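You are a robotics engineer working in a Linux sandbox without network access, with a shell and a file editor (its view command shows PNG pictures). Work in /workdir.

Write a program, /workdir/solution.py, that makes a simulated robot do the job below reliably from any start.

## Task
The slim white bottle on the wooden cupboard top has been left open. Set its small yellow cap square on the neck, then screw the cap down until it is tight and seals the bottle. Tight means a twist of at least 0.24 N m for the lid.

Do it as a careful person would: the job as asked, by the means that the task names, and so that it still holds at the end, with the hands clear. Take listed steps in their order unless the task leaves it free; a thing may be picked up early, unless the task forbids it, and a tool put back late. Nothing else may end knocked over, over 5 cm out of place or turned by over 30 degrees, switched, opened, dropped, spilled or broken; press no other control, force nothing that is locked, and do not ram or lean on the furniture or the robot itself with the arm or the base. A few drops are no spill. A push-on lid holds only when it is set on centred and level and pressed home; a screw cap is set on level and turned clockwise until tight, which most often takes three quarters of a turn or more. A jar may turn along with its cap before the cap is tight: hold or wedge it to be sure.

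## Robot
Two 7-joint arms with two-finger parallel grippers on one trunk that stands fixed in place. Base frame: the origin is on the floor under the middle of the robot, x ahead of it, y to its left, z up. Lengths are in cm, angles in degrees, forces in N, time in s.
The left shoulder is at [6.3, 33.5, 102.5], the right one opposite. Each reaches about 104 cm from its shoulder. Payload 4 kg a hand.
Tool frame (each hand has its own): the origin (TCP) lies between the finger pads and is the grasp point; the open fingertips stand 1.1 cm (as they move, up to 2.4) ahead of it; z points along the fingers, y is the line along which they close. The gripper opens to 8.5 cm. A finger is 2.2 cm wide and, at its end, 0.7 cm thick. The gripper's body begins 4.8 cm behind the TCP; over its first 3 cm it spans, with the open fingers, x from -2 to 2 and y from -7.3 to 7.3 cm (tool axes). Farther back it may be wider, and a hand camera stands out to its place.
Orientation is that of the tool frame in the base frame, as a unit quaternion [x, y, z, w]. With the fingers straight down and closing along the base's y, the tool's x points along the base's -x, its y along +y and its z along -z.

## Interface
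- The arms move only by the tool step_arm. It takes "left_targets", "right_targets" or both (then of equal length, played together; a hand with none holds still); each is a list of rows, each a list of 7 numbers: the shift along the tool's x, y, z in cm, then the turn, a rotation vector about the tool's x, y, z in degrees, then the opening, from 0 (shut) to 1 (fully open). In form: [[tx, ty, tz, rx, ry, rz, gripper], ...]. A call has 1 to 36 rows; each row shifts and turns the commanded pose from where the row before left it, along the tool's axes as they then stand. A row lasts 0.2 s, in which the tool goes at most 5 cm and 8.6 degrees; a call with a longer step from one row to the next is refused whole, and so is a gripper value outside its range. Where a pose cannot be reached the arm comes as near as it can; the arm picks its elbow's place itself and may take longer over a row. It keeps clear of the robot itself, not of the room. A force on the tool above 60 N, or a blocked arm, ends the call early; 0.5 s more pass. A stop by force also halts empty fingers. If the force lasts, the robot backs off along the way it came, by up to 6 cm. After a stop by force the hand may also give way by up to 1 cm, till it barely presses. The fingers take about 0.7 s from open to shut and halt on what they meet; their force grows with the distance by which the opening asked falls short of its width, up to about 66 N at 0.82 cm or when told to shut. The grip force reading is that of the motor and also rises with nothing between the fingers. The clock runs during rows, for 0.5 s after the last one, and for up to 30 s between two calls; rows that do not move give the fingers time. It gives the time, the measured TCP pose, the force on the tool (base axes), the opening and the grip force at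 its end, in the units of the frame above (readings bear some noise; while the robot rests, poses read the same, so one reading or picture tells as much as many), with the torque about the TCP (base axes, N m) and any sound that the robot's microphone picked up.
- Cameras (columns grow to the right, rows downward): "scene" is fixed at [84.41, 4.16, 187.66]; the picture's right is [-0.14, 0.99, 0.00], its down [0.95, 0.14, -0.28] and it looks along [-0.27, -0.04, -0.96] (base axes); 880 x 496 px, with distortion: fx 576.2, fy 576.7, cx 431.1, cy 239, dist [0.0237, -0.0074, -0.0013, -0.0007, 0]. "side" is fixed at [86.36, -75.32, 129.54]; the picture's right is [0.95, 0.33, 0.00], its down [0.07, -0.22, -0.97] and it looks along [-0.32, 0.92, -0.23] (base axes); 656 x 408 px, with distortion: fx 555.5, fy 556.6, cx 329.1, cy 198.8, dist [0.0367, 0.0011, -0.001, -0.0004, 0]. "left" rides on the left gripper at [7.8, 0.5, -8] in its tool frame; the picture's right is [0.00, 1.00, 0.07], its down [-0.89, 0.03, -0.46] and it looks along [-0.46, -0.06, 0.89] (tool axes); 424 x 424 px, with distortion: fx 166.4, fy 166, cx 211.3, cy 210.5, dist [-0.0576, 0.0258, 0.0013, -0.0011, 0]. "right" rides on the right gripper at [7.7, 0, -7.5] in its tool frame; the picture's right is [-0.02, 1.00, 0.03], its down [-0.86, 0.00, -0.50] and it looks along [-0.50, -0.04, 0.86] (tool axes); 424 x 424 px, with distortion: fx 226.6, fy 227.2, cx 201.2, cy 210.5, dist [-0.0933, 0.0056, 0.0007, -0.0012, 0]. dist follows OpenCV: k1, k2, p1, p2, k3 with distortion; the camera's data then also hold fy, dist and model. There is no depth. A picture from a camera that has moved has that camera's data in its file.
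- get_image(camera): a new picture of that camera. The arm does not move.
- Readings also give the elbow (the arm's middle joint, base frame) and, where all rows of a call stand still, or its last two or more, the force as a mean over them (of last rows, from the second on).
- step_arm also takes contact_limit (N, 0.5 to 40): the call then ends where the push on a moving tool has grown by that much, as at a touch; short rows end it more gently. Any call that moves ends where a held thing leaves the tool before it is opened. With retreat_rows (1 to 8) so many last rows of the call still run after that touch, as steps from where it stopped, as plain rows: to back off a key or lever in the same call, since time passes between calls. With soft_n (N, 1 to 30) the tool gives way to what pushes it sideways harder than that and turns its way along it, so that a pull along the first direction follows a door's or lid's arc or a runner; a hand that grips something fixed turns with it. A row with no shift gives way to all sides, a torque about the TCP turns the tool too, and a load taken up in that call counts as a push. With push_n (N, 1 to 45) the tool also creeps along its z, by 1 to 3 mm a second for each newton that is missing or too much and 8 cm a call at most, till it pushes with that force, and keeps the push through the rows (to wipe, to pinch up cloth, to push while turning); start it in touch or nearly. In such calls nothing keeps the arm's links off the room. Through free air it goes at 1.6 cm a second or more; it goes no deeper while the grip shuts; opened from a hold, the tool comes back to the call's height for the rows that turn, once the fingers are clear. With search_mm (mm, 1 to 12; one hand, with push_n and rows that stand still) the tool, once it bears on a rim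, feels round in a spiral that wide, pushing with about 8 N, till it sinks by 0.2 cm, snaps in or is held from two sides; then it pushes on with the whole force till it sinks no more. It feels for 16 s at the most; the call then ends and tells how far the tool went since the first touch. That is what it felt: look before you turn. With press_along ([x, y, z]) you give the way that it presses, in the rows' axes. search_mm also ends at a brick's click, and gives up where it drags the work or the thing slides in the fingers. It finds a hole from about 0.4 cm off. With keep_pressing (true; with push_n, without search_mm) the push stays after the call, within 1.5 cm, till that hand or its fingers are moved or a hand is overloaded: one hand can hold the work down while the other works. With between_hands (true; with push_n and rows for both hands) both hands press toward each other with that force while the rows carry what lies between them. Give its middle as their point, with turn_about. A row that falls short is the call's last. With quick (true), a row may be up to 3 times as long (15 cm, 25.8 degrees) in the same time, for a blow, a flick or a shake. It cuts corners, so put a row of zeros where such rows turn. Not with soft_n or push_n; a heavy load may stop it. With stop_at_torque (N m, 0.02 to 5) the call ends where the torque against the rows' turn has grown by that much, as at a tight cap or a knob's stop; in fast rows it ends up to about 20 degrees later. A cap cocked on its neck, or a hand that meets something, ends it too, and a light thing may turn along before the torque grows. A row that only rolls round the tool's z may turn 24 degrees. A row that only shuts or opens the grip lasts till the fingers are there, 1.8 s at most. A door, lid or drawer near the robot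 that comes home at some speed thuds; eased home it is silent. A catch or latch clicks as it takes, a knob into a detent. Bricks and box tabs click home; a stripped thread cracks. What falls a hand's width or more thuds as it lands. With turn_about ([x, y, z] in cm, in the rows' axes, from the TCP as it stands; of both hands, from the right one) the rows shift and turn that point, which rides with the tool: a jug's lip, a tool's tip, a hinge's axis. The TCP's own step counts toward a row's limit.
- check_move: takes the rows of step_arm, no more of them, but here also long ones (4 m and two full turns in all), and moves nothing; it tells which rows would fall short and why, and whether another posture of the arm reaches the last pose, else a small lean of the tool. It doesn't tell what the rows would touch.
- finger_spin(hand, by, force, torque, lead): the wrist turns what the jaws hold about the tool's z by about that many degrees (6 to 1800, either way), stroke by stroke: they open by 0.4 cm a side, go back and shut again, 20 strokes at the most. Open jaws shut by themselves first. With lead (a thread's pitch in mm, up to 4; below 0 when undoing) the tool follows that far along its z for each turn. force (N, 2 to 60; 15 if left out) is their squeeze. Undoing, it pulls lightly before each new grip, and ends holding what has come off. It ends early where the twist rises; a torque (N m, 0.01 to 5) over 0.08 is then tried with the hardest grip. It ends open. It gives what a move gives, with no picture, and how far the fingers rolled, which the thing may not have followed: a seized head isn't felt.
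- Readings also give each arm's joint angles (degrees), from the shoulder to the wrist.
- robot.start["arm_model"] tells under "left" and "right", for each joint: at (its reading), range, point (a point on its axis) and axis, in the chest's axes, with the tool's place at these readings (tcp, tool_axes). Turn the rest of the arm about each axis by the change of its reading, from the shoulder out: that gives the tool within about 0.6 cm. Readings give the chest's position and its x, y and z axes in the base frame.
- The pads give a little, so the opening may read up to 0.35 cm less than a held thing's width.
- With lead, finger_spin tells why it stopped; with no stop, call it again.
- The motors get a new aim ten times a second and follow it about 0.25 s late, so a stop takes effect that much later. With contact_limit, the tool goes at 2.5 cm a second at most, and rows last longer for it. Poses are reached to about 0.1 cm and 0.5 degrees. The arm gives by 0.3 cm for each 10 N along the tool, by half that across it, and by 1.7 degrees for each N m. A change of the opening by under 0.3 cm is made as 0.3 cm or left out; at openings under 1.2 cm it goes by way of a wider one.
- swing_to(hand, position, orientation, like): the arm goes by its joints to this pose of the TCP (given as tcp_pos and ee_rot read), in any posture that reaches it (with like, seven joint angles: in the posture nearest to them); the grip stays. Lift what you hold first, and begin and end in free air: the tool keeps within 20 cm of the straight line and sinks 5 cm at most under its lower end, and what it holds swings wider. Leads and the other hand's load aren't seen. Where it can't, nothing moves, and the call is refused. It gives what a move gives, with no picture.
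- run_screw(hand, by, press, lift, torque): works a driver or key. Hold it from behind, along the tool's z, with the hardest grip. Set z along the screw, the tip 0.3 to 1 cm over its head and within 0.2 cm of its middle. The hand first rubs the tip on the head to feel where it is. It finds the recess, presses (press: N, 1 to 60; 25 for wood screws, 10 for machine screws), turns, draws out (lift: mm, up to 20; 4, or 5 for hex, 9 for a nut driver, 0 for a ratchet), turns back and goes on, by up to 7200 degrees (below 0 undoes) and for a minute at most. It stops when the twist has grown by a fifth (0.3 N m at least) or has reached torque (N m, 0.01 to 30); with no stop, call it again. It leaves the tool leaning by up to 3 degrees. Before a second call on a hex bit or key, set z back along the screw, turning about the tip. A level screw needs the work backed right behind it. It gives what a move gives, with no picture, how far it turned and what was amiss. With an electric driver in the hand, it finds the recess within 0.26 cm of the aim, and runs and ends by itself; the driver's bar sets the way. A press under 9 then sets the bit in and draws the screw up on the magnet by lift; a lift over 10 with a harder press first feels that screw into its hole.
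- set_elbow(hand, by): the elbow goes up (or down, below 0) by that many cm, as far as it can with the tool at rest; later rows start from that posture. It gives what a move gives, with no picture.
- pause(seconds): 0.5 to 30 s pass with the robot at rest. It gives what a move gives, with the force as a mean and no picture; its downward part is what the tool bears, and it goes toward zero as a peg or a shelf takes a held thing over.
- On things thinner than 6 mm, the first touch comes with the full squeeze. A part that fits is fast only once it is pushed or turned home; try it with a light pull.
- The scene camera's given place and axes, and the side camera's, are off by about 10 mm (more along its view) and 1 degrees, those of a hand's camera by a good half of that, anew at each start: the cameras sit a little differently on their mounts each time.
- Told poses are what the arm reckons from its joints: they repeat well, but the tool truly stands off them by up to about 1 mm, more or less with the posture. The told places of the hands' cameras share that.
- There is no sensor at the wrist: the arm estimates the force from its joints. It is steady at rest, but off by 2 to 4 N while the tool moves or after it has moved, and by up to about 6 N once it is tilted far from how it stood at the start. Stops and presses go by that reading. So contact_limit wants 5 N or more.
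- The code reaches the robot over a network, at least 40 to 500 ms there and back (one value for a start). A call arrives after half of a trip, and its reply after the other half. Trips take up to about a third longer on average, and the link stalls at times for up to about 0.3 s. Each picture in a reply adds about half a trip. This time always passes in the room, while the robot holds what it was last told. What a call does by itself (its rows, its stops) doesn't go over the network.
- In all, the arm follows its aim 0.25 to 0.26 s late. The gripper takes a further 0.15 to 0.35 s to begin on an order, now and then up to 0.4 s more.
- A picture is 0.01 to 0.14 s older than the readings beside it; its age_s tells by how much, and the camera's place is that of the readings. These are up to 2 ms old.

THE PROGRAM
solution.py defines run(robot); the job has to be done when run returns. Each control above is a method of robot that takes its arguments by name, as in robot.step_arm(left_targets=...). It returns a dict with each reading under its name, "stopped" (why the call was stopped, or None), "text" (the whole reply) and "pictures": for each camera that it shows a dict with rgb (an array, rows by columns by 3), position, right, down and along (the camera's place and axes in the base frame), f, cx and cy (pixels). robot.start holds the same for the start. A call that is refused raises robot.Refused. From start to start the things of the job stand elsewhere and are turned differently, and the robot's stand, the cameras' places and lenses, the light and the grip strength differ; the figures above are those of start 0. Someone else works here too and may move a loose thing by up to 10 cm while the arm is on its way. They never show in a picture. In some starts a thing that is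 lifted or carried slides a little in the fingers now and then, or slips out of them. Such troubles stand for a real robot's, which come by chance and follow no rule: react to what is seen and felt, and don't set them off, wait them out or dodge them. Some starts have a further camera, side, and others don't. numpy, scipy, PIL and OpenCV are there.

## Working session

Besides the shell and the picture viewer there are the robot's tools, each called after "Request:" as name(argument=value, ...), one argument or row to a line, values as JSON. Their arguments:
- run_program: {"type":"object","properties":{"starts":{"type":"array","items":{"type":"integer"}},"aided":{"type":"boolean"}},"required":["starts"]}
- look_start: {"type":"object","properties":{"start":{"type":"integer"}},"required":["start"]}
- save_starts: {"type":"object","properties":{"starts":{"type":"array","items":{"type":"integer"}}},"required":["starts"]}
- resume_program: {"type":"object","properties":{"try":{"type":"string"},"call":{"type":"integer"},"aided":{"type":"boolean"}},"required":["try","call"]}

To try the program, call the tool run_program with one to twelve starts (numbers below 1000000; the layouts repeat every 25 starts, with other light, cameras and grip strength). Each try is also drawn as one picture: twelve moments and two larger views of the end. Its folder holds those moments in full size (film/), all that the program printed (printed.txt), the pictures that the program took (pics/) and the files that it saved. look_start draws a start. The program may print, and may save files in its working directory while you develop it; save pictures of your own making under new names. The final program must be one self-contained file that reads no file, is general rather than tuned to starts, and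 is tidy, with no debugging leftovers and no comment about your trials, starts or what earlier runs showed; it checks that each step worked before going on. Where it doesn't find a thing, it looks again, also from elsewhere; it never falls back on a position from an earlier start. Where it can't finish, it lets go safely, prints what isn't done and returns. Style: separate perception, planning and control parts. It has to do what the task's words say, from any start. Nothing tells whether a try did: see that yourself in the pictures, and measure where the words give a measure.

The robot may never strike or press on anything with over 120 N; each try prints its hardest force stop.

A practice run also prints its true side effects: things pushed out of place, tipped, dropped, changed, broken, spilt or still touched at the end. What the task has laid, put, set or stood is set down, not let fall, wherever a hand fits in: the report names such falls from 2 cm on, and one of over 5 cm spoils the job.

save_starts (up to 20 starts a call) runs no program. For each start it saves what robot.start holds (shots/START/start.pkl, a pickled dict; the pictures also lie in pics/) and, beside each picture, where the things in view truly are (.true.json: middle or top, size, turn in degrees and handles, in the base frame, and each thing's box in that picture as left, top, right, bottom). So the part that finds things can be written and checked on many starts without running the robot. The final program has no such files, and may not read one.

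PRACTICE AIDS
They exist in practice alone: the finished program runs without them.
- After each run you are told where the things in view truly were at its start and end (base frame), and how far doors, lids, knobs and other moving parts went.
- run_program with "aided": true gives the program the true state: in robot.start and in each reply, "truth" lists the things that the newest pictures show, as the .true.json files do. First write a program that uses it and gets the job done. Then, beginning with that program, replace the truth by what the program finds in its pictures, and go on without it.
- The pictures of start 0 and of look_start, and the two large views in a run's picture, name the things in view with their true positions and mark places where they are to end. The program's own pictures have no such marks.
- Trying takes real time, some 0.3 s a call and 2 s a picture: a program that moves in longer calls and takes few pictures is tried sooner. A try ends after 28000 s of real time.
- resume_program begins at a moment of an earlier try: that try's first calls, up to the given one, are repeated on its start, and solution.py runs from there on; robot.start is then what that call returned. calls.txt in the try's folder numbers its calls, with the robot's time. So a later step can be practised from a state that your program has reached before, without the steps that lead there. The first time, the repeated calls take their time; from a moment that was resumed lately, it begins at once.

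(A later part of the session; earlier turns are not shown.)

View /tmp/o.png

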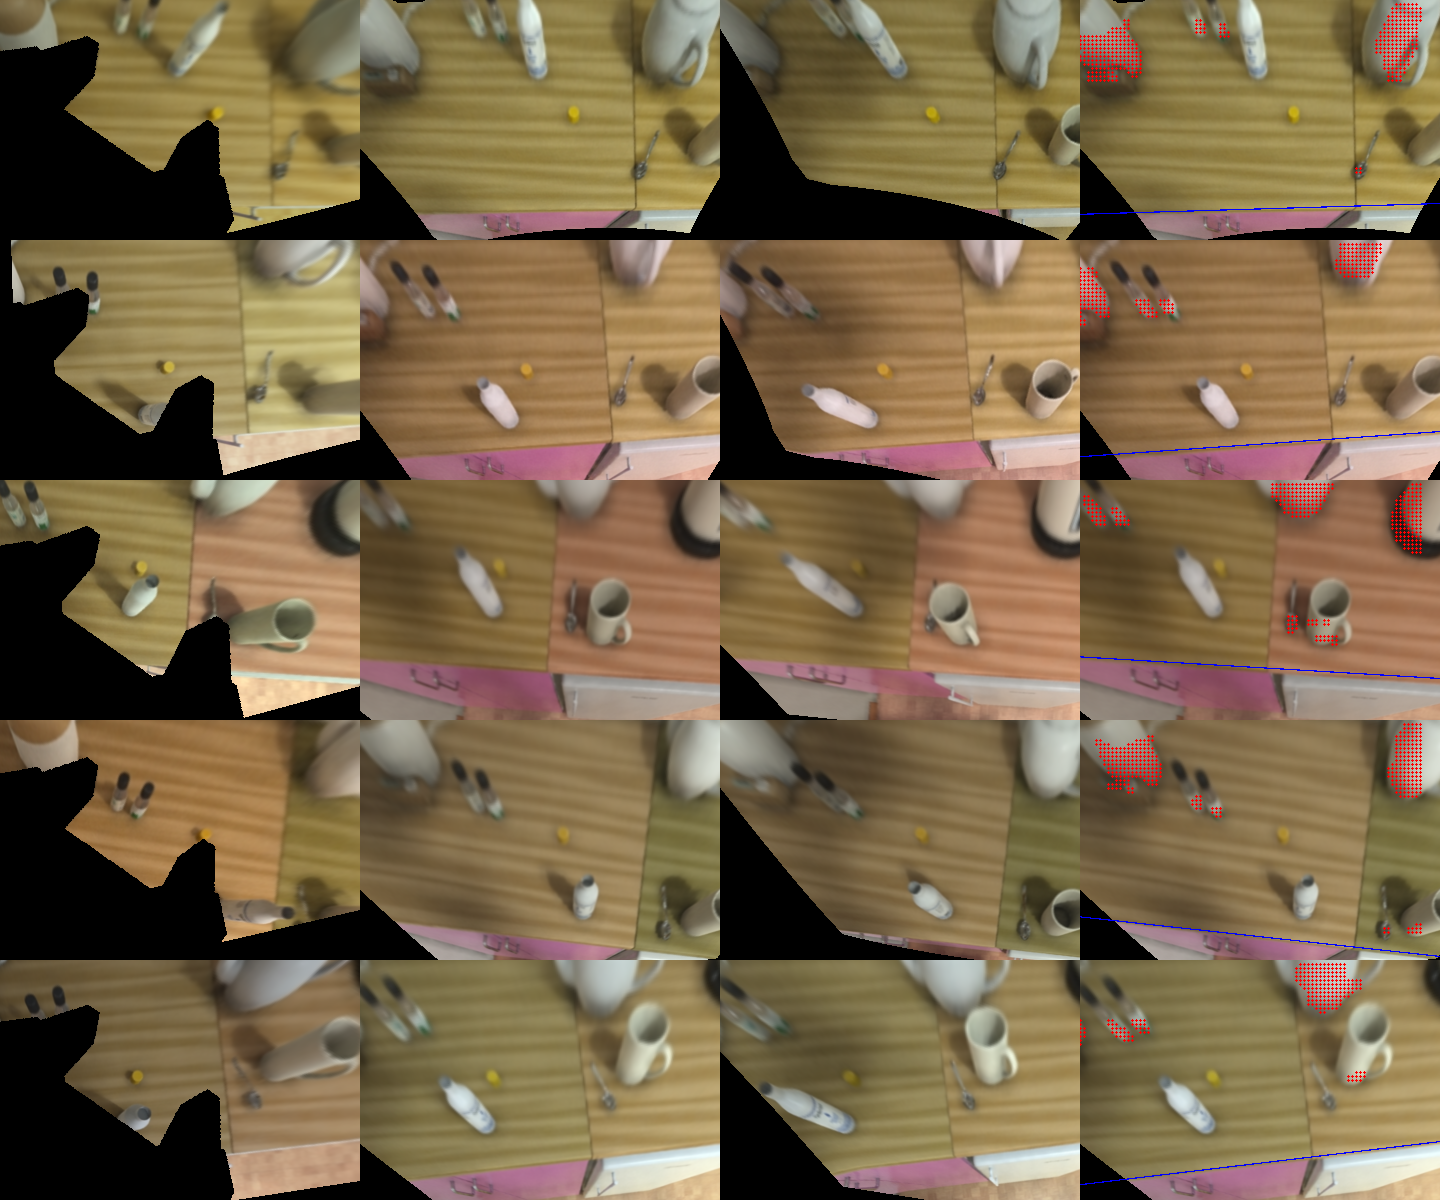

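```bash
cd /workdir; ls; ls runs 2>/dev/null | tail; cat src/0_head.py src/1_perception.py
```

```text
__pycache__
build.sh
dev
dev_list.py
pics
runs
shots
solution.py
src
start0
009_start0
010_start0
011_start0
011_start1
012_start19
012_start21
012_start3
013_start0
013_start1
013_start21
"""Set the yellow cap on the open white bottle and screw it tight.

The left hand takes the bottle from the side, stands it where the right hand can work on it from
above, and holds it. The right hand fetches the cap, seats it on the neck and turns it until both
arms feel the twist. Then the bottle goes back to its place.

Lengths are in cm, angles in degrees, forces in N, twists in N m; places are in the base frame.
"""
import itertools
from dataclasses import dataclass

import cv2
import numpy as np
from scipy import ndimage
from scipy.optimize import least_squares
from scipy.spatial import cKDTree
from scipy.spatial.transform import Rotation

CAP_RADIUS, CAP_HEIGHT = 1.4, 1.8
BOTTLE_RADIUS, BOTTLE_HEIGHT, NECK_RADIUS = 2.4, 12.5, 1.05
FULL_OPENING = 8.5
UP = np.array([0.0, 0.0, 1.0])


class Setback(Exception):
    """A step did not work out; it may be tried again."""


class Failure(Exception):
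    """The job cannot be finished."""


# ------------------------------------------------------------------------------------------------
# Geometry
# ------------------------------------------------------------------------------------------------

def rotation(vector):
    return Rotation.from_rotvec(vector, degrees=True).as_matrix()


def turn_between(start, goal):
    """The shortest rotation vector that takes one direction into the other."""
    return Rotation.align_vectors([goal], [start])[0].as_rotvec(degrees=True)


def tool_axes(heading, lean, roll=0.0):
    """Tool axes with the fingers leaning from straight down toward a compass heading.

    With roll 0 the hand's camera is on the underside, with roll 180 on top.
    """
    return Rotation.from_euler("ZYZ", [heading, 180 - lean, roll], degrees=True).as_matrix()


def heading_of(vector):
    return np.degrees(np.arctan2(vector[1], vector[0]))


def level_direction(heading):
    return np.array([np.cos(np.radians(heading)), np.sin(np.radians(heading)), 0.0])


def level_distance(a, b):
    return np.linalg.norm((a - b)[..., :2], axis=-1)


def at_height(point, height):
    return np.array([point[0], point[1], height])


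def lattice(*axes):
    return np.stack(np.meshgrid(*axes, indexing="ij"), -1).reshape(-1, len(axes)).astype(float)


def fingertip_reach(opening):
    """How far the fingertips stand ahead of the TCP: they advance as the linkage closes."""
    return np.sqrt(5.715 ** 2 - (opening / 2 - 0.56) ** 2) - 3.264


def revolve(profile):
    """Corners of a round body about z, from (radius, height) pairs."""
    angles = np.linspace(0, 2 * np.pi, 36, endpoint=False)
    return np.array([[r * np.cos(a), r * np.sin(a), h] for r, h in profile for a in angles])


def meeting_point(origins, directions):
    """The point nearest to some rays, and its distance from the farthest of them."""
    across = [np.eye(3) - np.outer(d, d) / (d @ d) for d in directions]
    point = np.linalg.lstsq(sum(across), sum(a @ o for a, o in zip(across, origins)), rcond=None)[0]
    return point, max(np.linalg.norm(a @ (point - o)) for a, o in zip(across, origins))


# ------------------------------------------------------------------------------------------------
# Perception
# ------------------------------------------------------------------------------------------------

CAP_SHAPE = revolve([(CAP_RADIUS, -CAP_HEIGHT / 2), (CAP_RADIUS - 0.03, CAP_HEIGHT / 2 - 0.2),
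                     (CAP_RADIUS - 0.2, CAP_HEIGHT / 2)])
BODY_SHAPE = revolve([(2.2, 0.0), (BOTTLE_RADIUS, 0.5), (BOTTLE_RADIUS, 8.8), (2.1, 9.6),
                      (NECK_RADIUS, 11.2)])
NECK_SHAPE = revolve([(NECK_RADIUS, 11.2), (NECK_RADIUS, BOTTLE_HEIGHT)])
MOUTH_SHAPE = revolve([(NECK_RADIUS, BOTTLE_HEIGHT)])
SEARCH_X, SEARCH_Y, SEARCH_Z = (46.0, 104.0), (-45.0, 45.0), (84.0, 98.0)


class View:
    """A picture from a hand's camera, with the camera's corrected place and axes."""

    def __init__(self, picture, position, axes):
        self.picture, self.position, self.axes = picture, position, axes
        self.rgb = cv2.GaussianBlur(np.asarray(picture["rgb"], np.float32), (0, 0), 0.7)
        self.focal = np.array([picture["f"], picture.get("fy", picture["f"])])
        self.centre = np.array([picture["cx"], picture["cy"]])
        self.distortion = np.array(picture.get("dist", np.zeros(5)), float)
        self.clear = np.pad(np.ones(np.subtract(self.rgb.shape[:2], 2), np.float32), 1)

    def cover(self, parts):
        """Mark what some convex parts hide."""
        for part in parts:
            cv2.fillConvexPoly(self.clear, cv2.convexHull(self.project(part).round().astype(np.int32)), 0)

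    def project(self, points):
        local = (points - self.position) @ self.axes
        depth = np.maximum(local[..., 2], 1e-2)
        x, y = np.clip(local[..., 0] / depth, -5, 5), np.clip(local[..., 1] / depth, -5, 5)
        k1, k2, p1, p2, k3 = self.distortion
        r2 = np.minimum(x * x + y * y, 2.5)
        gain = 1 + r2 * (k1 + r2 * (k2 + r2 * k3))
        u = x * gain + 2 * p1 * x * y + p2 * (r2 + 2 * x * x)
        v = y * gain + 2 * p2 * x * y + p1 * (r2 + 2 * y * y)
        return np.stack([u, v], -1) * self.focal + self.centre

    def ray(self, pixel):
        ideal = ((np.asarray(pixel, float) - self.centre) / self.focal).reshape(1, 1, 2)
        return self.axes @ np.append(cv2.undistortPoints(ideal, np.eye(3), self.distortion), 1)

    def read(self, image, points):
        """The image's values where the points appear; zero where they are out of sight."""
        return sample(image * self.clear, self.project(points))

    def shows(self, points):
        return self.read(1, points) > 0.5

    def colours(self):
        """Warm (red and green) and blue levels of each pixel, as multiples of the wood's."""
        warm, blue = self.rgb[..., :2].mean(axis=2) + 4, self.rgb[..., 2] + 4
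        spots = lattice(np.arange(56, 95), np.arange(-25, 30), [np.mean(SEARCH_Z)])
        warms, blues = self.read(warm, spots), self.read(blue, spots)
        excess = warms - blues
        wood = excess > 0.5 * np.percentile(excess[excess > 0], 90) if np.any(excess > 0) else None
        if wood is None:
            return warm / warm.mean(), blue / blue.mean()
        level = np.median(warms[wood])
        return warm / level, blue / (level * np.median(blues[wood] / warms[wood]))

    def tones(self):
        """Brightness and hue, in which any two things are likely to differ."""
        warm, blue = np.log(np.add(self.colours(), 0.2))
        return np.dstack([warm, 2 * (warm - blue)])

    def yellowness(self):
        """Zero on the wood, lit or shaded; above zero on the cap, below on white things."""
        warm, blue = self.colours()
        return warm - blue

    def paleness(self):
        """From 0 on the wood to 1 on things that are neither wood-coloured nor dark."""
        warm, blue = self.colours()
        return np.clip((blue / warm - 1.1) / 0.5, 0, 1) * np.clip((blue - 0.7) / 0.3, 0, 1)


def sample(image, pixels):
    if image.ndim == 3:
        return np.stack([sample(channel, pixels) for channel in cv2.split(image)], -1)
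    return ndimage.map_coordinates(image, [pixels[..., 1], pixels[..., 0]], order=1, mode="nearest")


def contrast(image, pixels, steps):
    """How much a grey image falls across some pixels, or how much a coloured one changes there."""
    fall = sample(image, pixels - steps) - sample(image, pixels + steps)
    return np.linalg.norm(fall, axis=-1) if image.ndim == 3 else fall


def outline(view, corners, count=80):
    """Even stations round a convex body's outline, as mixes of its corners, and their normals."""
    pixels = view.project(corners)
    first = cv2.convexHull(pixels.astype(np.float32), returnPoints=False).ravel()
    second = np.roll(first, -1)
    sides = pixels[second] - pixels[first]
    lengths = np.linalg.norm(sides, axis=1) + 1e-9
    ends = np.cumsum(lengths)
    stations = (np.arange(count) + 0.5) / count * ends[-1]
    side = np.searchsorted(ends, stations)
    share = (ends[side] - stations) / lengths[side]
    mix = np.zeros((count, len(corners)))
    mix[np.arange(count), first[side]] += share
    mix[np.arange(count), second[side]] += 1 - share
    return mix, sides[side][:, ::-1] * [1, -1] / lengths[side, None]


def find_edges(image, pixels, normals, reach):
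    """Where the contrast peaks along each normal, and how strong it is there."""
    offsets = np.arange(-reach, reach + 0.01, 0.25)
    profile = contrast(image, pixels[:, None] + offsets[:, None] * normals[:, None], normals[:, None])
    best, strength = profile.argmax(axis=1), profile.max(axis=1)
    weight = np.maximum(profile - 0.6 * strength[:, None], 0)
    weight *= np.abs(offsets - offsets[best, None]) <= 1.5
    shift = (weight * offsets).sum(axis=1) / (weight.sum(axis=1) + 1e-9)
    strength[(best == 0) | (best == len(offsets) - 1)] = 0
    return pixels + shift[:, None] * normals, strength


def fit_outline(layers, shape, guess, spread, search, bare=None):
    """Fit a body's outline to the edges in some images.

    layers holds (view, image) pairs; the body stands out there by a contrast of about 1.
    shape(parameters) gives the corners of its convex parts; the first three parameters shift it.
    spread is how far each parameter is likely off the guess, search how far to shift at first.
    bare(points) tells which points of the guessed body nothing is in the way of.
    Returns the parameters and the share of the outline that lies on an edge.
    """
    def trace(parameters):
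        traces, parts = [], shape(parameters)
        for (view, image), (index, part) in itertools.product(layers, enumerate(parts)):
            mix, normals = outline(view, part)
            keep = view.shows(mix @ part)
            for other in parts if index else []:
                hull = cv2.convexHull(view.project(other).astype(np.float32))
                keep &= [cv2.pointPolygonTest(hull, pixel, True) < 0.3 for pixel in view.project(mix @ part)]
            if bare is not None:
                keep &= bare(mix @ shape(guess)[index])
            traces.append((view, image, index, mix[keep], normals[keep]))
        return traces

    def misses(parameters, traces, edges):
        """In pixels. The last parameter is by how much all edges lie outside the outline."""
        parts = shape(parameters[:-1])
        return np.concatenate([((view.project(mix @ parts[index]) - edge) * normals).sum(axis=1)
                               for (view, _, index, mix, normals), edge in zip(traces, edges)]) + parameters[-1]

    def softened(miss, scale):
        return np.sign(miss) * np.sqrt(np.log1p((miss / scale) ** 2))

    guess = np.asarray(guess, float)
    shifts = lattice(*(np.linspace(-s, s, 17 if s else 1) for s in search))
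    score = -0.5 * ((shifts / np.maximum(search, 1e-6)) ** 2).sum(axis=1)
    for view, image, index, mix, normals in trace(guess):
        pixels = view.project(mix @ shape(guess)[index] + shifts[:, None])
        score += np.clip(contrast(image, pixels, 2 * normals), -0.5, 0.5).sum(axis=1)
    expected, spread = np.append(guess, 0), np.append(spread, 0.5)
    parameters = expected.copy()
    parameters[:3] += shifts[np.argmax(score)]

    for reach in (6, 4, 3, 3):
        traces, parts = trace(parameters[:-1]), shape(parameters[:-1])
        edges, strengths = zip(*(find_edges(image, view.project(mix @ parts[index]), normals, reach)
                                 for view, image, index, mix, normals in traces))
        trust = np.clip((np.concatenate(strengths) - 0.06) / 0.1, 0, 1)
        parameters = parameters + least_squares(
            lambda change: np.append(0.6 * trust * softened(misses(parameters + change, traces, edges), reach / 4),
                                     (parameters + change - expected) / spread),
            np.zeros(len(parameters))).x
    on_edge = (np.abs(misses(parameters, traces, edges)) < 1) & (trust > 0.3)
    return parameters[:-1], on_edge.sum() / max(len(on_edge), 1)


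def pad_shape(opening, side):
    """Corners of one finger's pad, in the tool frame."""
    tip, arc = fingertip_reach(opening), np.radians([0, 30, 60, 90])
    rim = [*zip(0.63 + 0.45 * np.sin(arc), 0.45 - 0.45 * np.cos(arc)), (1.08, 3.6)]
    return np.array([[sign * x, side * (opening / 2 + depth), tip - back]
                     for x, back in rim for sign in (-1, 1) for depth in (0, 0.67)])


def gripper_parts(opening):
    """The convex parts of the gripper that stand in its own camera's view, in the tool frame."""
    half, tip = opening / 2, fingertip_reach(opening)
    finger = [(1.1, half, tip), (1.1, half + 0.9, tip), (1.1, half, tip - 4), (1.4, half + 1.9, tip - 3.4)]
    links = [(2, half, tip - 4), (2, half + 1.6, tip - 3.8), (1.6, half + 3.2, tip - 5.2), (2, 0.6, -7),
             (2, 0.6, -10), (2, half + 3.2, -10)]
    palm = [(2, -1, -4.8), (2, 4, -4.8), (3.8, -1, -9), (3.8, 4, -9)]
    return [np.array([(sign * x, side * y, z) for x, y, z in part for sign in (-1, 1)])
            for part in (finger, links, palm) for side in (-1, 1)]


def find_mount_error(views, opening):
    """The turn and shift that put a camera where it sees its own open fingers from.

    The views are given in the tool frame, and so is the result.
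    """
    def stands_free(points):
        return fingertip_reach(opening) - points[:, 2] < np.where(points[:, 0] > 0, 0.9, 3.0)

    pads, eye = [pad_shape(opening, side) for side in (-1, 1)], views[0].position
    layers = [(view, (view.rgb[..., 2] - 2 * view.rgb[..., 0]) / 120) for view in views]
    error, support = fit_outline(
        layers, lambda p: [(pad + p[:3] - eye) @ rotation(p[3:]) + eye for pad in pads],
        np.zeros(6), [0.6] * 3 + [0.3] * 3, [1.7] * 3, stands_free)
    if support < 0.4:
        raise Setback("a hand's camera does not show the fingers clearly")
    return rotation(error[3:]), -error[:3]


def yellow_rays(view):
    """Rays toward the compact yellow patches in a view, the yellowest first."""
    warm, blue = view.colours()
    yellow = cv2.GaussianBlur(np.maximum(warm - 1.25 * blue, 0), (0, 0), 1.0)
    rays = []
    for _ in range(6):
        peak = np.unravel_index(np.argmax(yellow), yellow.shape)
        if yellow[peak] < 0.12:
            break
        labels, _ = ndimage.label(yellow > 0.45 * yellow[peak])
        patch = labels == labels[peak]
        rays.append((view.ray(ndimage.center_of_mass(patch)[::-1]), patch.sum()))
        yellow[ndimage.binary_dilation(patch, iterations=3)] = 0
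    return rays


def is_cap_sized(view, area, centre):
    hull = cv2.convexHull(view.project(CAP_SHAPE + centre).astype(np.float32))
    inside = all(low < c < high for c, (low, high) in zip(centre, (SEARCH_X, SEARCH_Y, SEARCH_Z)))
    return inside and 0.4 < area / (cv2.contourArea(hull) + 1) < 1.8


def find_cap(view, table):
    """The middle of the cap where it lies on the top, or None."""
    for ray, area in yellow_rays(view):
        if ray[2] > -0.1:
            continue
        centre = view.position + ray * (table + CAP_HEIGHT / 2 - view.position[2]) / ray[2]
        if is_cap_sized(view, area, centre):
            centre, support = fit_outline([(view, view.yellowness())], lambda p: [CAP_SHAPE + p],
                                          centre, [1, 1, 0.001], [0.6, 0.6, 0])
            if support > 0.5:
                return centre
    return None


def measure_cap(views, centre, axis, hinge):
    """Middle and axis of a cap near a known pose, from which it may have tipped about hinge."""
    upright = CAP_SHAPE @ rotation(turn_between(UP, axis)).T
    fits = [fit_outline([(view, np.maximum(view.yellowness(), -0.1))],
                        lambda p: [upright @ rotation(hinge * p[3]).T + p[:3]],
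                        np.append(centre, 0), [0.3, 0.3, 0.3, 5], [0.8] * 3) for view in views]
    middle, miss = meeting_point([view.position for view in views],
                                 [fit[:3] - view.position for view, (fit, _) in zip(views, fits)])
    if miss > 0.3 or min(support for _, support in fits) < 0.25:
        raise Setback("the cap is not seen where it should be")
    return middle, rotation(hinge * fits[0][0][3]) @ axis


def measure_mouth(views, guess):
    """The middle of the held bottle's mouth, from the mouth's rim, the neck and the shoulder."""
    parts = [part - BOTTLE_HEIGHT * UP for part in (MOUTH_SHAPE, NECK_SHAPE, BODY_SHAPE)]
    fits = [fit_outline([(view, view.tones())], lambda p: [part + p for part in parts], guess,
                        [0.5] * 3, [1.0] * 3, lambda points: points[:, 2] > guess[2] - 3.3) for view in views]
    middle, miss = meeting_point([view.position for view in views],
                                 [fit - view.position for view, (fit, _) in zip(views, fits)])
    if miss > 0.3 or min(support for _, support in fits) < 0.25:
        raise Setback("the bottle's mouth is not seen where it should be")
    return middle


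def bottle_likeness(view, feet):
    """How much a view looks like a slim pale upright body at each place, up to 1."""
    pale = 2 * view.paleness() - 1
    sideways = np.cross(feet - view.position, UP)
    sideways /= np.linalg.norm(sideways, axis=1, keepdims=True) + 1e-9
    nearer = np.cross(sideways, UP)

    def band(side, heights=(1.5, 4, 6.5, 9)):
        return np.mean([view.read(pale, feet + side * sideways + h * UP) for h in heights], axis=0)

    body = np.minimum(band(-1.3) - band(-3.5), band(1.3) - band(3.5))
    foot = view.read(pale, feet + 1.2 * nearer + 0.5 * UP) - view.read(pale, feet + 4.2 * nearer)
    neck = band(0, (10.5, 11.5)) - (band(-2.8, (12,)) + band(2.8, (12,)) + band(0, (15.5,))) / 3
    return 0.3 * body + 0.1 * foot + 0.1 * neck


def fit_bottle(views, guess, search):
    """The middle of the bottle's foot, if the bottle stands near the guess; else None."""
    foot, support = fit_outline([(view, view.paleness()) for view in views],
                                lambda p: [BODY_SHAPE + p, NECK_SHAPE + p], guess, search, search)
    return foot if support > 0.45 and all(shows_bottle(view, foot) for view in views) else None


def shows_bottle(view, foot):
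    """Whether the view is pale wherever the bottle's body should be."""
    inside = revolve([(1.6, height) for height in range(6, 11)]) + foot
    return np.sum(view.read(view.paleness(), inside) > 0.25) > 0.8 * view.shows(inside).sum()


def find_bottle(views):
    """The middle of the standing bottle's foot, where two or more views agree on it; else None."""
    feet = lattice(np.arange(*SEARCH_X), np.arange(*SEARCH_Y), np.arange(*SEARCH_Z))
    likeness = np.array([bottle_likeness(view, feet) for view in views])
    best = np.argmax(likeness.sum(axis=0) + 2 * np.sort(likeness, axis=0)[-2])
    witnesses = [view for view, score in zip(views, likeness[:, best]) if score > 0.35]
    return fit_bottle(witnesses, feet[best], [1.5, 1.5, 1.5]) if len(witnesses) > 1 else None


@dataclass
class Worktop:
    """The cupboard top: its height, front edge (x = front + slant * y) and cluttered spots."""
    height: float
    front: float
    slant: float
    clutter: np.ndarray

    def depth_of(self, points):
        return points[..., 0] - self.front - self.slant * points[..., 1]


def find_front_edge(views, table):
    """The line along which the wood ends and the cupboard's painted front begins."""
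    lines = lattice(np.arange(40, 66, 0.25), np.arange(-0.25, 0.25, 0.01))
    ys = np.arange(-25.0, 35.0, 2.0)
    points = np.stack(np.broadcast_arrays(lines[:, :1] + lines[:, 1:] * ys, ys, table - 1.8), -1)
    step, contrast = np.array([0.7, 0, 0]), 0
    for view in views:
        pale = view.paleness()
        contrast += (view.read(pale, points - step) - view.read(pale, points + step)).mean(axis=1)
    return lines[np.argmax(contrast)]


def find_clutter(views, top, bottle):
    """Spots on the top where no view shows bare wood, other than the bottle's own."""
    xs, ys = np.arange(*SEARCH_X), np.arange(*SEARCH_Y)
    spots = lattice(xs, ys, [top.height + 1])
    bare, other = np.zeros(len(spots), bool), np.zeros(len(spots), bool)
    for view in views:
        warm, blue = view.colours()
        wood = (blue < 1.25 * warm).astype(np.float32)
        unexplained = 1 - wood
        hull = cv2.convexHull(view.project(revolve([(3.4, -0.7), (3.4, 14.5)]) + bottle).astype(np.int32))
        cv2.fillConvexPoly(unexplained, hull, 0)
        bare |= view.read(wood, spots) > 0.7
        other |= view.read(unexplained, spots) > 0.3
    taken = (other & ~bare & (top.depth_of(spots) > 2)).reshape(len(xs), len(ys))
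    return spots[ndimage.binary_opening(taken, np.ones((2, 2))).ravel()] - UP
```

```bash
cd /workdir; cat src/2_planning.py; cat dev/tap.py build.sh dev/ed.py dev/off.py dev/t2.py dev/show.py
```

```text
# ------------------------------------------------------------------------------------------------
# Planning
# ------------------------------------------------------------------------------------------------

SHOULDERS = {"left": np.array([6.0, 33.3, 102.5]), "right": np.array([6.0, -33.3, 102.5])}
WRIST_TO_TCP = 31.0
WRIST_RANGE = (27.0, 71.8)
HOLD_HEIGHT, HOLD_LEAN = 7.5, 85.0
BOTTLE_APPROACH = ((8.0, 12.0), (7.0, 5.0), (4.0, 0.5), (0.0, 0.0))
CAP_OPENING, RELEASE_OPENING = 5.2, 4.4
HOVER_GAP = 2.8
TRANSIT_HEIGHT = 24.0


@dataclass
class Pose:
    position: np.ndarray
    axes: np.ndarray

    def shifted(self, shift):
        return Pose(self.position + shift, self.axes)

    def backed_to(self, height):
        """The pose drawn back along the fingers until the TCP is at that height."""
        return self.shifted(self.axes[:, 2] * (height - self.position[2]) / self.axes[2, 2])

    def place_of(self, local):
        return self.position + local @ self.axes.T

    def local(self, place):
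        return (place - self.position) @ self.axes


# Where each hand waits, and its arm's posture there: the left elbow points away from the wall.
READY = {"left": Pose(np.array([64.0, 14.0, 117.0]), tool_axes(-35, 75, 180)),
         "right": Pose(np.array([50.0, -12.0, 128.0]), tool_axes(5, 24))}
POSTURES = {"left": [43, 14, 49, 116, 64, -47, -56], "right": [10, 14, -35, 54, 22, 94, 148]}
LOOKOUTS = [READY["right"],
            Pose(np.array([55.0, -32.0, 126.0]), tool_axes(22, 26, 36)),
            Pose(np.array([60.0, -8.0, 122.0]), tool_axes(5, 26))]


def hand_boxes(opening):
    """Lower and upper corners of the boxes that enclose a hand, in its tool frame."""
    half = opening / 2
    boxes = np.array([(-1.1, 1.1, half + 0.8, -2, fingertip_reach(opening)),  # pads
                      (-2, 2, half + 2.5, -4.5, -1),                          # finger links
                      (-2, 2, max(6.4, half + 3.1), -9, -4.5),                # knuckles
                      (-4.3, 4.3, 4.3, -36, -9),                              # wrist
                      (4, 10.3, 2, -12, -8),                                  # camera
                      (4, 9.4, 4.6, -16.5, -13),                              # sensor head
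                      (-5.6, -3, 2, -12.5, -8)])                              # connector
    return boxes[:, [0, 2, 3]] * [1, -1, 1], boxes[:, [1, 2, 4]]


def hand_balls(pose, opening):
    """A hand as an obstacle: rows of x, y, z and radius."""
    points = [lattice(*(np.linspace(a + 1, b - 1, int((b - a) / 2.5) + 1) for a, b in zip(low, high)))
              for low, high in zip(*hand_boxes(opening))]
    return np.pad(pose.place_of(np.vstack(points)), ((0, 0), (0, 1)), constant_values=1.2)


def bottle_balls(foot):
    sizes = [(h, BOTTLE_RADIUS) for h in (1, 3, 5, 7, 9)] + [(11, 1.6), (12.6, 1.4)]
    return np.array([[*(foot + h * UP), radius] for h, radius in sizes])


def clutter_balls(top):
    """Clutter of unknown height, taken to be as tall as a mug."""
    return np.array([[*(spot + h * UP), 0.8] for spot in top.clutter for h in (2, 5.5, 9)]).reshape(-1, 4)


def clearance(pose, opening, balls):
    """The least distance between a hand and some obstacles."""
    balls = balls[level_distance(balls[:, :3], pose.position) < 30]
    low, high = hand_boxes(opening)
    local = pose.local(balls[:, :3])[:, None]
    gaps = np.linalg.norm(local - np.clip(local, low, high), axis=2) - balls[:, 3:]
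    return gaps.min(initial=10.0)


def wrist_of(pose):
    return pose.position - WRIST_TO_TCP * pose.axes[:, 2]


def overreach(side, pose):
    """By how much a pose is too near or too far for that arm."""
    stretch = np.linalg.norm(wrist_of(pose) - SHOULDERS[side])
    return max(WRIST_RANGE[0] - stretch, stretch - WRIST_RANGE[1], 0)


def shortfall(value, wanted):
    return np.maximum(wanted - value, 0)


def easy_hold_heading(foot):
    """The left hand points along its arm when far out, and more across it when near."""
    reach = foot - SHOULDERS["left"]
    return heading_of(reach) - np.interp(np.hypot(*reach[:2]), [65, 90], [20, 8])


def hold_pose(foot, heading=None, back=0.0, rise=0.0):
    """The left hand round the bottle, or so far back from it and above."""
    heading = easy_hold_heading(foot) if heading is None else heading
    return Pose(foot + (HOLD_HEIGHT + rise) * UP - back * level_direction(heading),
                tool_axes(heading, HOLD_LEAN, 180))


def plan_hold_heading(foot, top):
    """The heading from which to take the bottle. The wrist stays inside the shoulder's line."""
    clutter, easy = clutter_balls(top), easy_hold_heading(foot)

    def cost(heading):
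        poses = [hold_pose(foot, heading, *stage) for stage in BOTTLE_APPROACH]
        return abs(heading - easy) + max(100 * overreach("left", pose)
                                         + 30 * shortfall(SHOULDERS["left"][1] + 5, wrist_of(pose)[1])
                                         + 15 * shortfall(clearance(pose, FULL_OPENING, clutter), 2)
                                         for pose in poses)

    heading = min(easy + np.arange(-30, 31, 3), key=cost)
    if overreach("left", hold_pose(foot, heading)) > 1.5:
        raise Failure("the bottle is out of the left hand's reach")
    return heading


def lowest_fingertip(pose, opening):
    """The height of the lowest point of the fingertips, whose corners are rounded."""
    return pose.place_of(np.vstack([pad_shape(opening, side) for side in (-1, 1)]))[:, 2].min()


def pinch_pose(centre, floor, axes):
    """The right hand round the cap, its shut fingertips just above floor."""
    pose = Pose(centre + 0.3 * UP, axes)
    return pose.backed_to(pose.position[2] + floor + 0.3 - lowest_fingertip(pose, 2 * CAP_RADIUS))


def seating_heading(hold):
    """The right hand's heading at which both cameras see the cap, from well apart."""
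    return heading_of(hold.axes[:, 2]) + 48


def cap_pinches(cap, top):
    """The ways to take the cap from the top, as (cost, pose), the cheapest first."""
    clutter, outward = clutter_balls(top), heading_of(cap - SHOULDERS["right"])
    pinches = []
    for swing, lean in itertools.product((15, 30, 45, 60, 80), (20, 27, 34, 41)):
        pose = pinch_pose(cap, top.height, tool_axes(outward - swing, lean))
        if overreach("right", pose) + overreach("right", pose.backed_to(top.height + TRANSIT_HEIGHT)) == 0:
            crowding = shortfall(clearance(pose, CAP_OPENING, clutter), 2)
            pinches.append((0.05 * swing + 0.3 * (lean - 20) + 10 * crowding, pose))
    if not pinches:
        raise Failure("the cap is out of the right hand's reach")
    return sorted(pinches, key=lambda pinch: pinch[0])


def best_pinch(pinches, foot, hold):
    """The best (cost, pose) while the left hand holds the bottle at foot."""
    obstacles = np.vstack([bottle_balls(foot), hand_balls(hold, 2 * BOTTLE_RADIUS)])
    best = (np.inf, None)
    for cost, pose in pinches:
        if cost >= best[0]:
            break
        cost += 25 * shortfall(clearance(pose, CAP_OPENING, obstacles), 3)
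        best = min(best, (cost, pose), key=lambda pinch: pinch[0])
    return best


def suits_screwing(foot):
    return overreach("right", Pose(foot + (BOTTLE_HEIGHT + 3) * UP, tool_axes(0, 0))) == 0


def clutter_distance(points, top):
    if len(top.clutter) == 0:
        return np.full(points.shape[:-1], np.inf)
    return cKDTree(top.clutter[:, :2]).query(points[..., :2])[0]


def plan_stand(foot, top, cap=None):
    """Where to stand the bottle: in reach for screwing and, if the cap is given, out of its way.

    Where no spot does both, the one that frees the cap is chosen.
    """
    spots = lattice(np.arange(50, 82, 1.5), np.arange(-30, 18, 1.5), [foot[2]])
    spots = np.vstack([foot, spots[top.depth_of(spots) > 5]])
    awkward = np.array([not suits_screwing(spot) for spot in spots])
    costs = (0.5 * level_distance(spots, foot) + (1000 if cap is None else 35) * awkward
             + 1.5 * shortfall(top.depth_of(spots), 10) + 5 * shortfall(clutter_distance(spots, top), 10))
    costs[0] -= 3
    clutter, pinches = clutter_balls(top), None if cap is None else cap_pinches(cap, top)
    best_cost, best_spot = np.inf, None
    for index in np.argsort(costs):
        cost, spot = costs[index], spots[index]
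        if cost >= best_cost:
            break
        hold = hold_pose(spot)
        cost += 100 * overreach("left", hold) + 15 * shortfall(clearance(hold, FULL_OPENING, clutter), 2)
        if cap is not None:
            cost += best_pinch(pinches, spot, hold)[0] - pinches[0][0]
        if cost < best_cost:
            best_cost, best_spot = cost, spot
    return best_spot


def plan_route(start, goal, top, cap=None):
    """Places to carry the bottle through, low over the top, round the cap and the clutter."""
    bends = np.vstack([(start + goal) / 2, lattice(np.arange(50, 95, 2), np.arange(-32, 24, 2), [start[2]])])
    along = np.linspace(0, 1, 20)[:, None, None]
    paths = np.concatenate([start + along * (bends - start), bends + along * (goal - bends)])
    costs = (level_distance(bends, start) + level_distance(bends, goal)
             + 10 * shortfall(clutter_distance(paths, top), 9).max(axis=0)
             + 10 * shortfall(top.depth_of(bends), 5)
             + 10 * shortfall(97, level_distance(bends, SHOULDERS["left"])))
    if cap is not None:
        costs += 30 * shortfall(level_distance(paths, cap), 6).max(axis=0)
    costs[0] -= 0.1
    best = np.argmin(costs)
    return [bends[best], goal] if best else [goal]




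# ---- development add-on ----
import pickle as _pk, time as _tm, traceback as _tb
np.set_printoptions(precision=2, suppress=True, linewidth=200)
_LOG = []
def _say(*a): _LOG.append(' '.join(str(x) for x in a))
def _short(x):
    if isinstance(x, np.ndarray): return str(x) if x.size < 8 else f'<{x.shape}>'
    if isinstance(x, (tuple, list)): return '(' + ' '.join(_short(y) for y in x) + ')'
    if isinstance(x, Pose): return f'Pose({x.position} hd {heading_of(x.axes[:,2]):.0f} lean {np.degrees(np.arccos(-x.axes[2,2])):.0f})'
    if isinstance(x, float): return f'{x:.2f}'
    return str(x)[:150]
def _wrap(owner, name, args=False):
    f = owner[name] if isinstance(owner, dict) else getattr(owner, name)
    def g(*a, **k):
        if args: _say('>>', name)
        t = _tm.process_time()
        try: r = f(*a, **k)
        except Exception as e:
            _say('  !', name, repr(e)); raise
        if not args or r is not None: _say('  =', name, _short(r), f'{_tm.process_time()-t:.1f}s')
        return r
    if isinstance(owner, dict): owner[name] = g
    else: setattr(owner, name, g)
for _n in list(globals()):
    if _n.startswith(('find_', 'measure_', 'plan_', 'fit_')) and _n != 'find_edges': _wrap(globals(), _n)
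CHEAT = True
_TRUE = {}
def _cheat(name, key):
    f = globals()[name]
    def g(*a, **k):
        r = f(*a, **k); t = _TRUE.get(key)
        if t is not None:
            _say('  ERR', name, None if r is None else r - t)
            if CHEAT and (r is None or np.linalg.norm(r - t) > 1.5):
                if name == 'fit_bottle' and np.linalg.norm(a[1] - t) > 2.5: return None
                print('CHEAT', name, r, t); return t.copy()
        return r
    globals()[name] = g
_cheat('find_bottle', 'mic'); _cheat('fit_bottle', 'mic'); _cheat('find_cap', 'lid')
for _n in list(vars(Job)):
    if not _n.startswith('_') and callable(getattr(Job, _n)): _wrap(Job, _n, _n != 'twist')
class _Tap:
    def __init__(s, r): s.r = r; s.start = r.start; s.Refused = r.Refused; s.shots = []; s.last = dict(r.start); s.n = 0
    def __getattr__(s, name):
        def f(**k):
            s.n += 1
            r = getattr(s.r, name)(**k); s.last.update(r); d = s.last
            tr = [(t['name'][:3], t['centre'], t['yaw'], t['tilt']) for t in r.get('truth', []) if t['name'][:3] == 'mic' or (t['name'] == 'lid' and max(t.get('size', [0])) > 2.6)]
            for t in tr: _TRUE[t[0]] = np.array(t[1]) - (6.65 * UP if t[0] == 'mic' else 0)
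            if name == 'get_image':
                s.shots.append((str(s.n), k['camera'], {a: b for a, b in d.items() if a not in ('arm_model', 'text')})); _say(f' #{s.n} shot {len(s.shots)-1}', k['camera'], *tr)
            elif name != 'pause':
                h = k.get('hand') or ('left' if 'left_targets' in k else 'right')
                ex = [l[:130] for l in r['text'].split('\n') if not l.startswith(('left_', 'right_', 'chest', 'time', 'right joints', 'left joints'))]
                _say(f' #{s.n}', h[0].upper(), d['time'], d[h+'_tcp_pos'], 'F', d[h+'_contact_force'], 'w', d[h+'_grip_width'], d[h+'_gripper_force'], 'q67', d[h+'_joint angles'][5:], 'ey', d[h+'_elbow'][1], *ex)
            return r
        return f
_run = run
def run(robot):
    tap = _Tap(robot)
    try: _run(tap)
    finally:
        open('log.txt', 'w').write('\n'.join(_LOG) + '\n'); _pk.dump(tap.shots, open('shots.pkl', 'wb'))
#!/bin/bash
cd /workdir; cat src/[0-9]_*.py > dev/sol.py; cp dev/sol.py solution.py
[ "$1" = dev ] && cat dev/tap.py >> solution.py
python3 -m py_compile solution.py
def sub(p,*pairs):
    s=open(p).read()
    for a,b in pairs:
        assert s.count(a)>=1,a
        s=s.replace(a,b)
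    open(p,'w').write(s)
def block(p,a,b,new):
    s=open(p).read(); i=s.index(a); j=s.index(b,i+1) if b else len(s)
    open(p,'w').write(s[:i]+new+s[j:])
import pickle,sys,glob,sol; from sol import *; from common import grid
np.set_printoptions(precision=2,suppress=True,linewidth=200)
def rd(run):
    if '/' not in run: run=sorted(glob.glob(f'/workdir/runs/{run}*'))[0]
    S=pickle.load(open(f'{run}/shots.pkl','rb')); out=[]
    mounts={}
    for h in('left','right'):
        vs=[Hand(None,d,h).tool_view(d['pictures'][h]) for _,c,d in S[:4] if c==h]
        mounts[h]=find_mount_error(vs,8.53)
    for tag,c,d in S:
        if c not in mounts: out.append(None); continue
        H=Hand(None,d,c); H.mount_turn,H.mount_shift=mounts[c]
        v=H.placed(H.tool_view(d['pictures'][c]),H.pose); v.d=d; v.side=c; v.pose=H.pose; v.tag=tag; v.foot=v.cap=None
        for t in d.get('truth',[]):
            if t['name'][:3]=='mic': v.foot=np.array(t['centre'])-[0,0,6.65]; v.bt=t
            if t['name']=='lid' and max(t.get('size',[0]))>2.6: v.cap=np.array(t['centre']); v.ct=t
        out.append(v)
    return out
def draw(v,shapes,around,half=60,size=400,img=None):
    im=(np.asarray(v.picture['rgb'])[...,::-1] if img is None else cv2.cvtColor(np.clip(img*255,0,255).astype(np.uint8),cv2.COLOR_GRAY2BGR))
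    c=v.project(around); k=size/(2*half)
    M=np.array([[k,0,size/2-k*c[0]],[0,k,size/2-k*c[1]]])
    im=cv2.warpAffine(np.ascontiguousarray(im),M,(size,size),flags=cv2.INTER_CUBIC)
    for P,col in shapes:
        px=(v.project(P)-c)*k+size/2
        cv2.polylines(im,[cv2.convexHull((px*16).astype(np.int32))],True,col,1,cv2.LINE_AA,4)
    return im
from off import *
ims=[]
for r in ('013_start0','013_start1','013_start21','012_start3','012_start19'):
    V=rd(r); z=V[4].foot[2]
    xs,ys=np.arange(104,44,-.25),np.arange(40,-50,-.25)
    P=lattice(xs,ys,[z+.5]).reshape(len(xs),len(ys),3)
    for v in V[4:7]:
        ims.append((sample(v.rgb,v.project(P))*v.shows(P)[...,None])[...,::-1].astype(np.uint8))
    top=Worktop(z,*find_front_edge(V[5:7],z),None); cl=find_clutter(V[4:7],top,V[4].foot)
    im=ims[-2].copy()
    for c in cl: cv2.circle(im,(int((40-c[1])*4),int((104-c[0])*4)),1,(0,0,255),-1)
    im[abs(top.depth_of(P))<.15]=(255,0,0); ims.append(im)
cv2.imwrite('/tmp/o.png',grid(ims,4))
import sys; from common import *
S=pickle.load(open(f'/workdir/runs/{sys.argv[1]}/shots.pkl','rb'))
ims=[]
for i,(tag,c,d) in enumerate(S):
    if len(sys.argv)>2 and str(i) not in sys.argv[2:]: continue
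    im=d['pictures'][c]['rgb'][...,::-1]; h,w=im.shape[:2]
    im=cv2.resize(im[:,(w-h)//2:(w+h)//2],(424,424)).copy(); cv2.putText(im,f'{i} {tag} {c}',(5,15),0,.5,(0,0,255),1); ims.append(im)
cv2.imwrite('/tmp/o.png',grid(ims,min(4,len(ims))))
```

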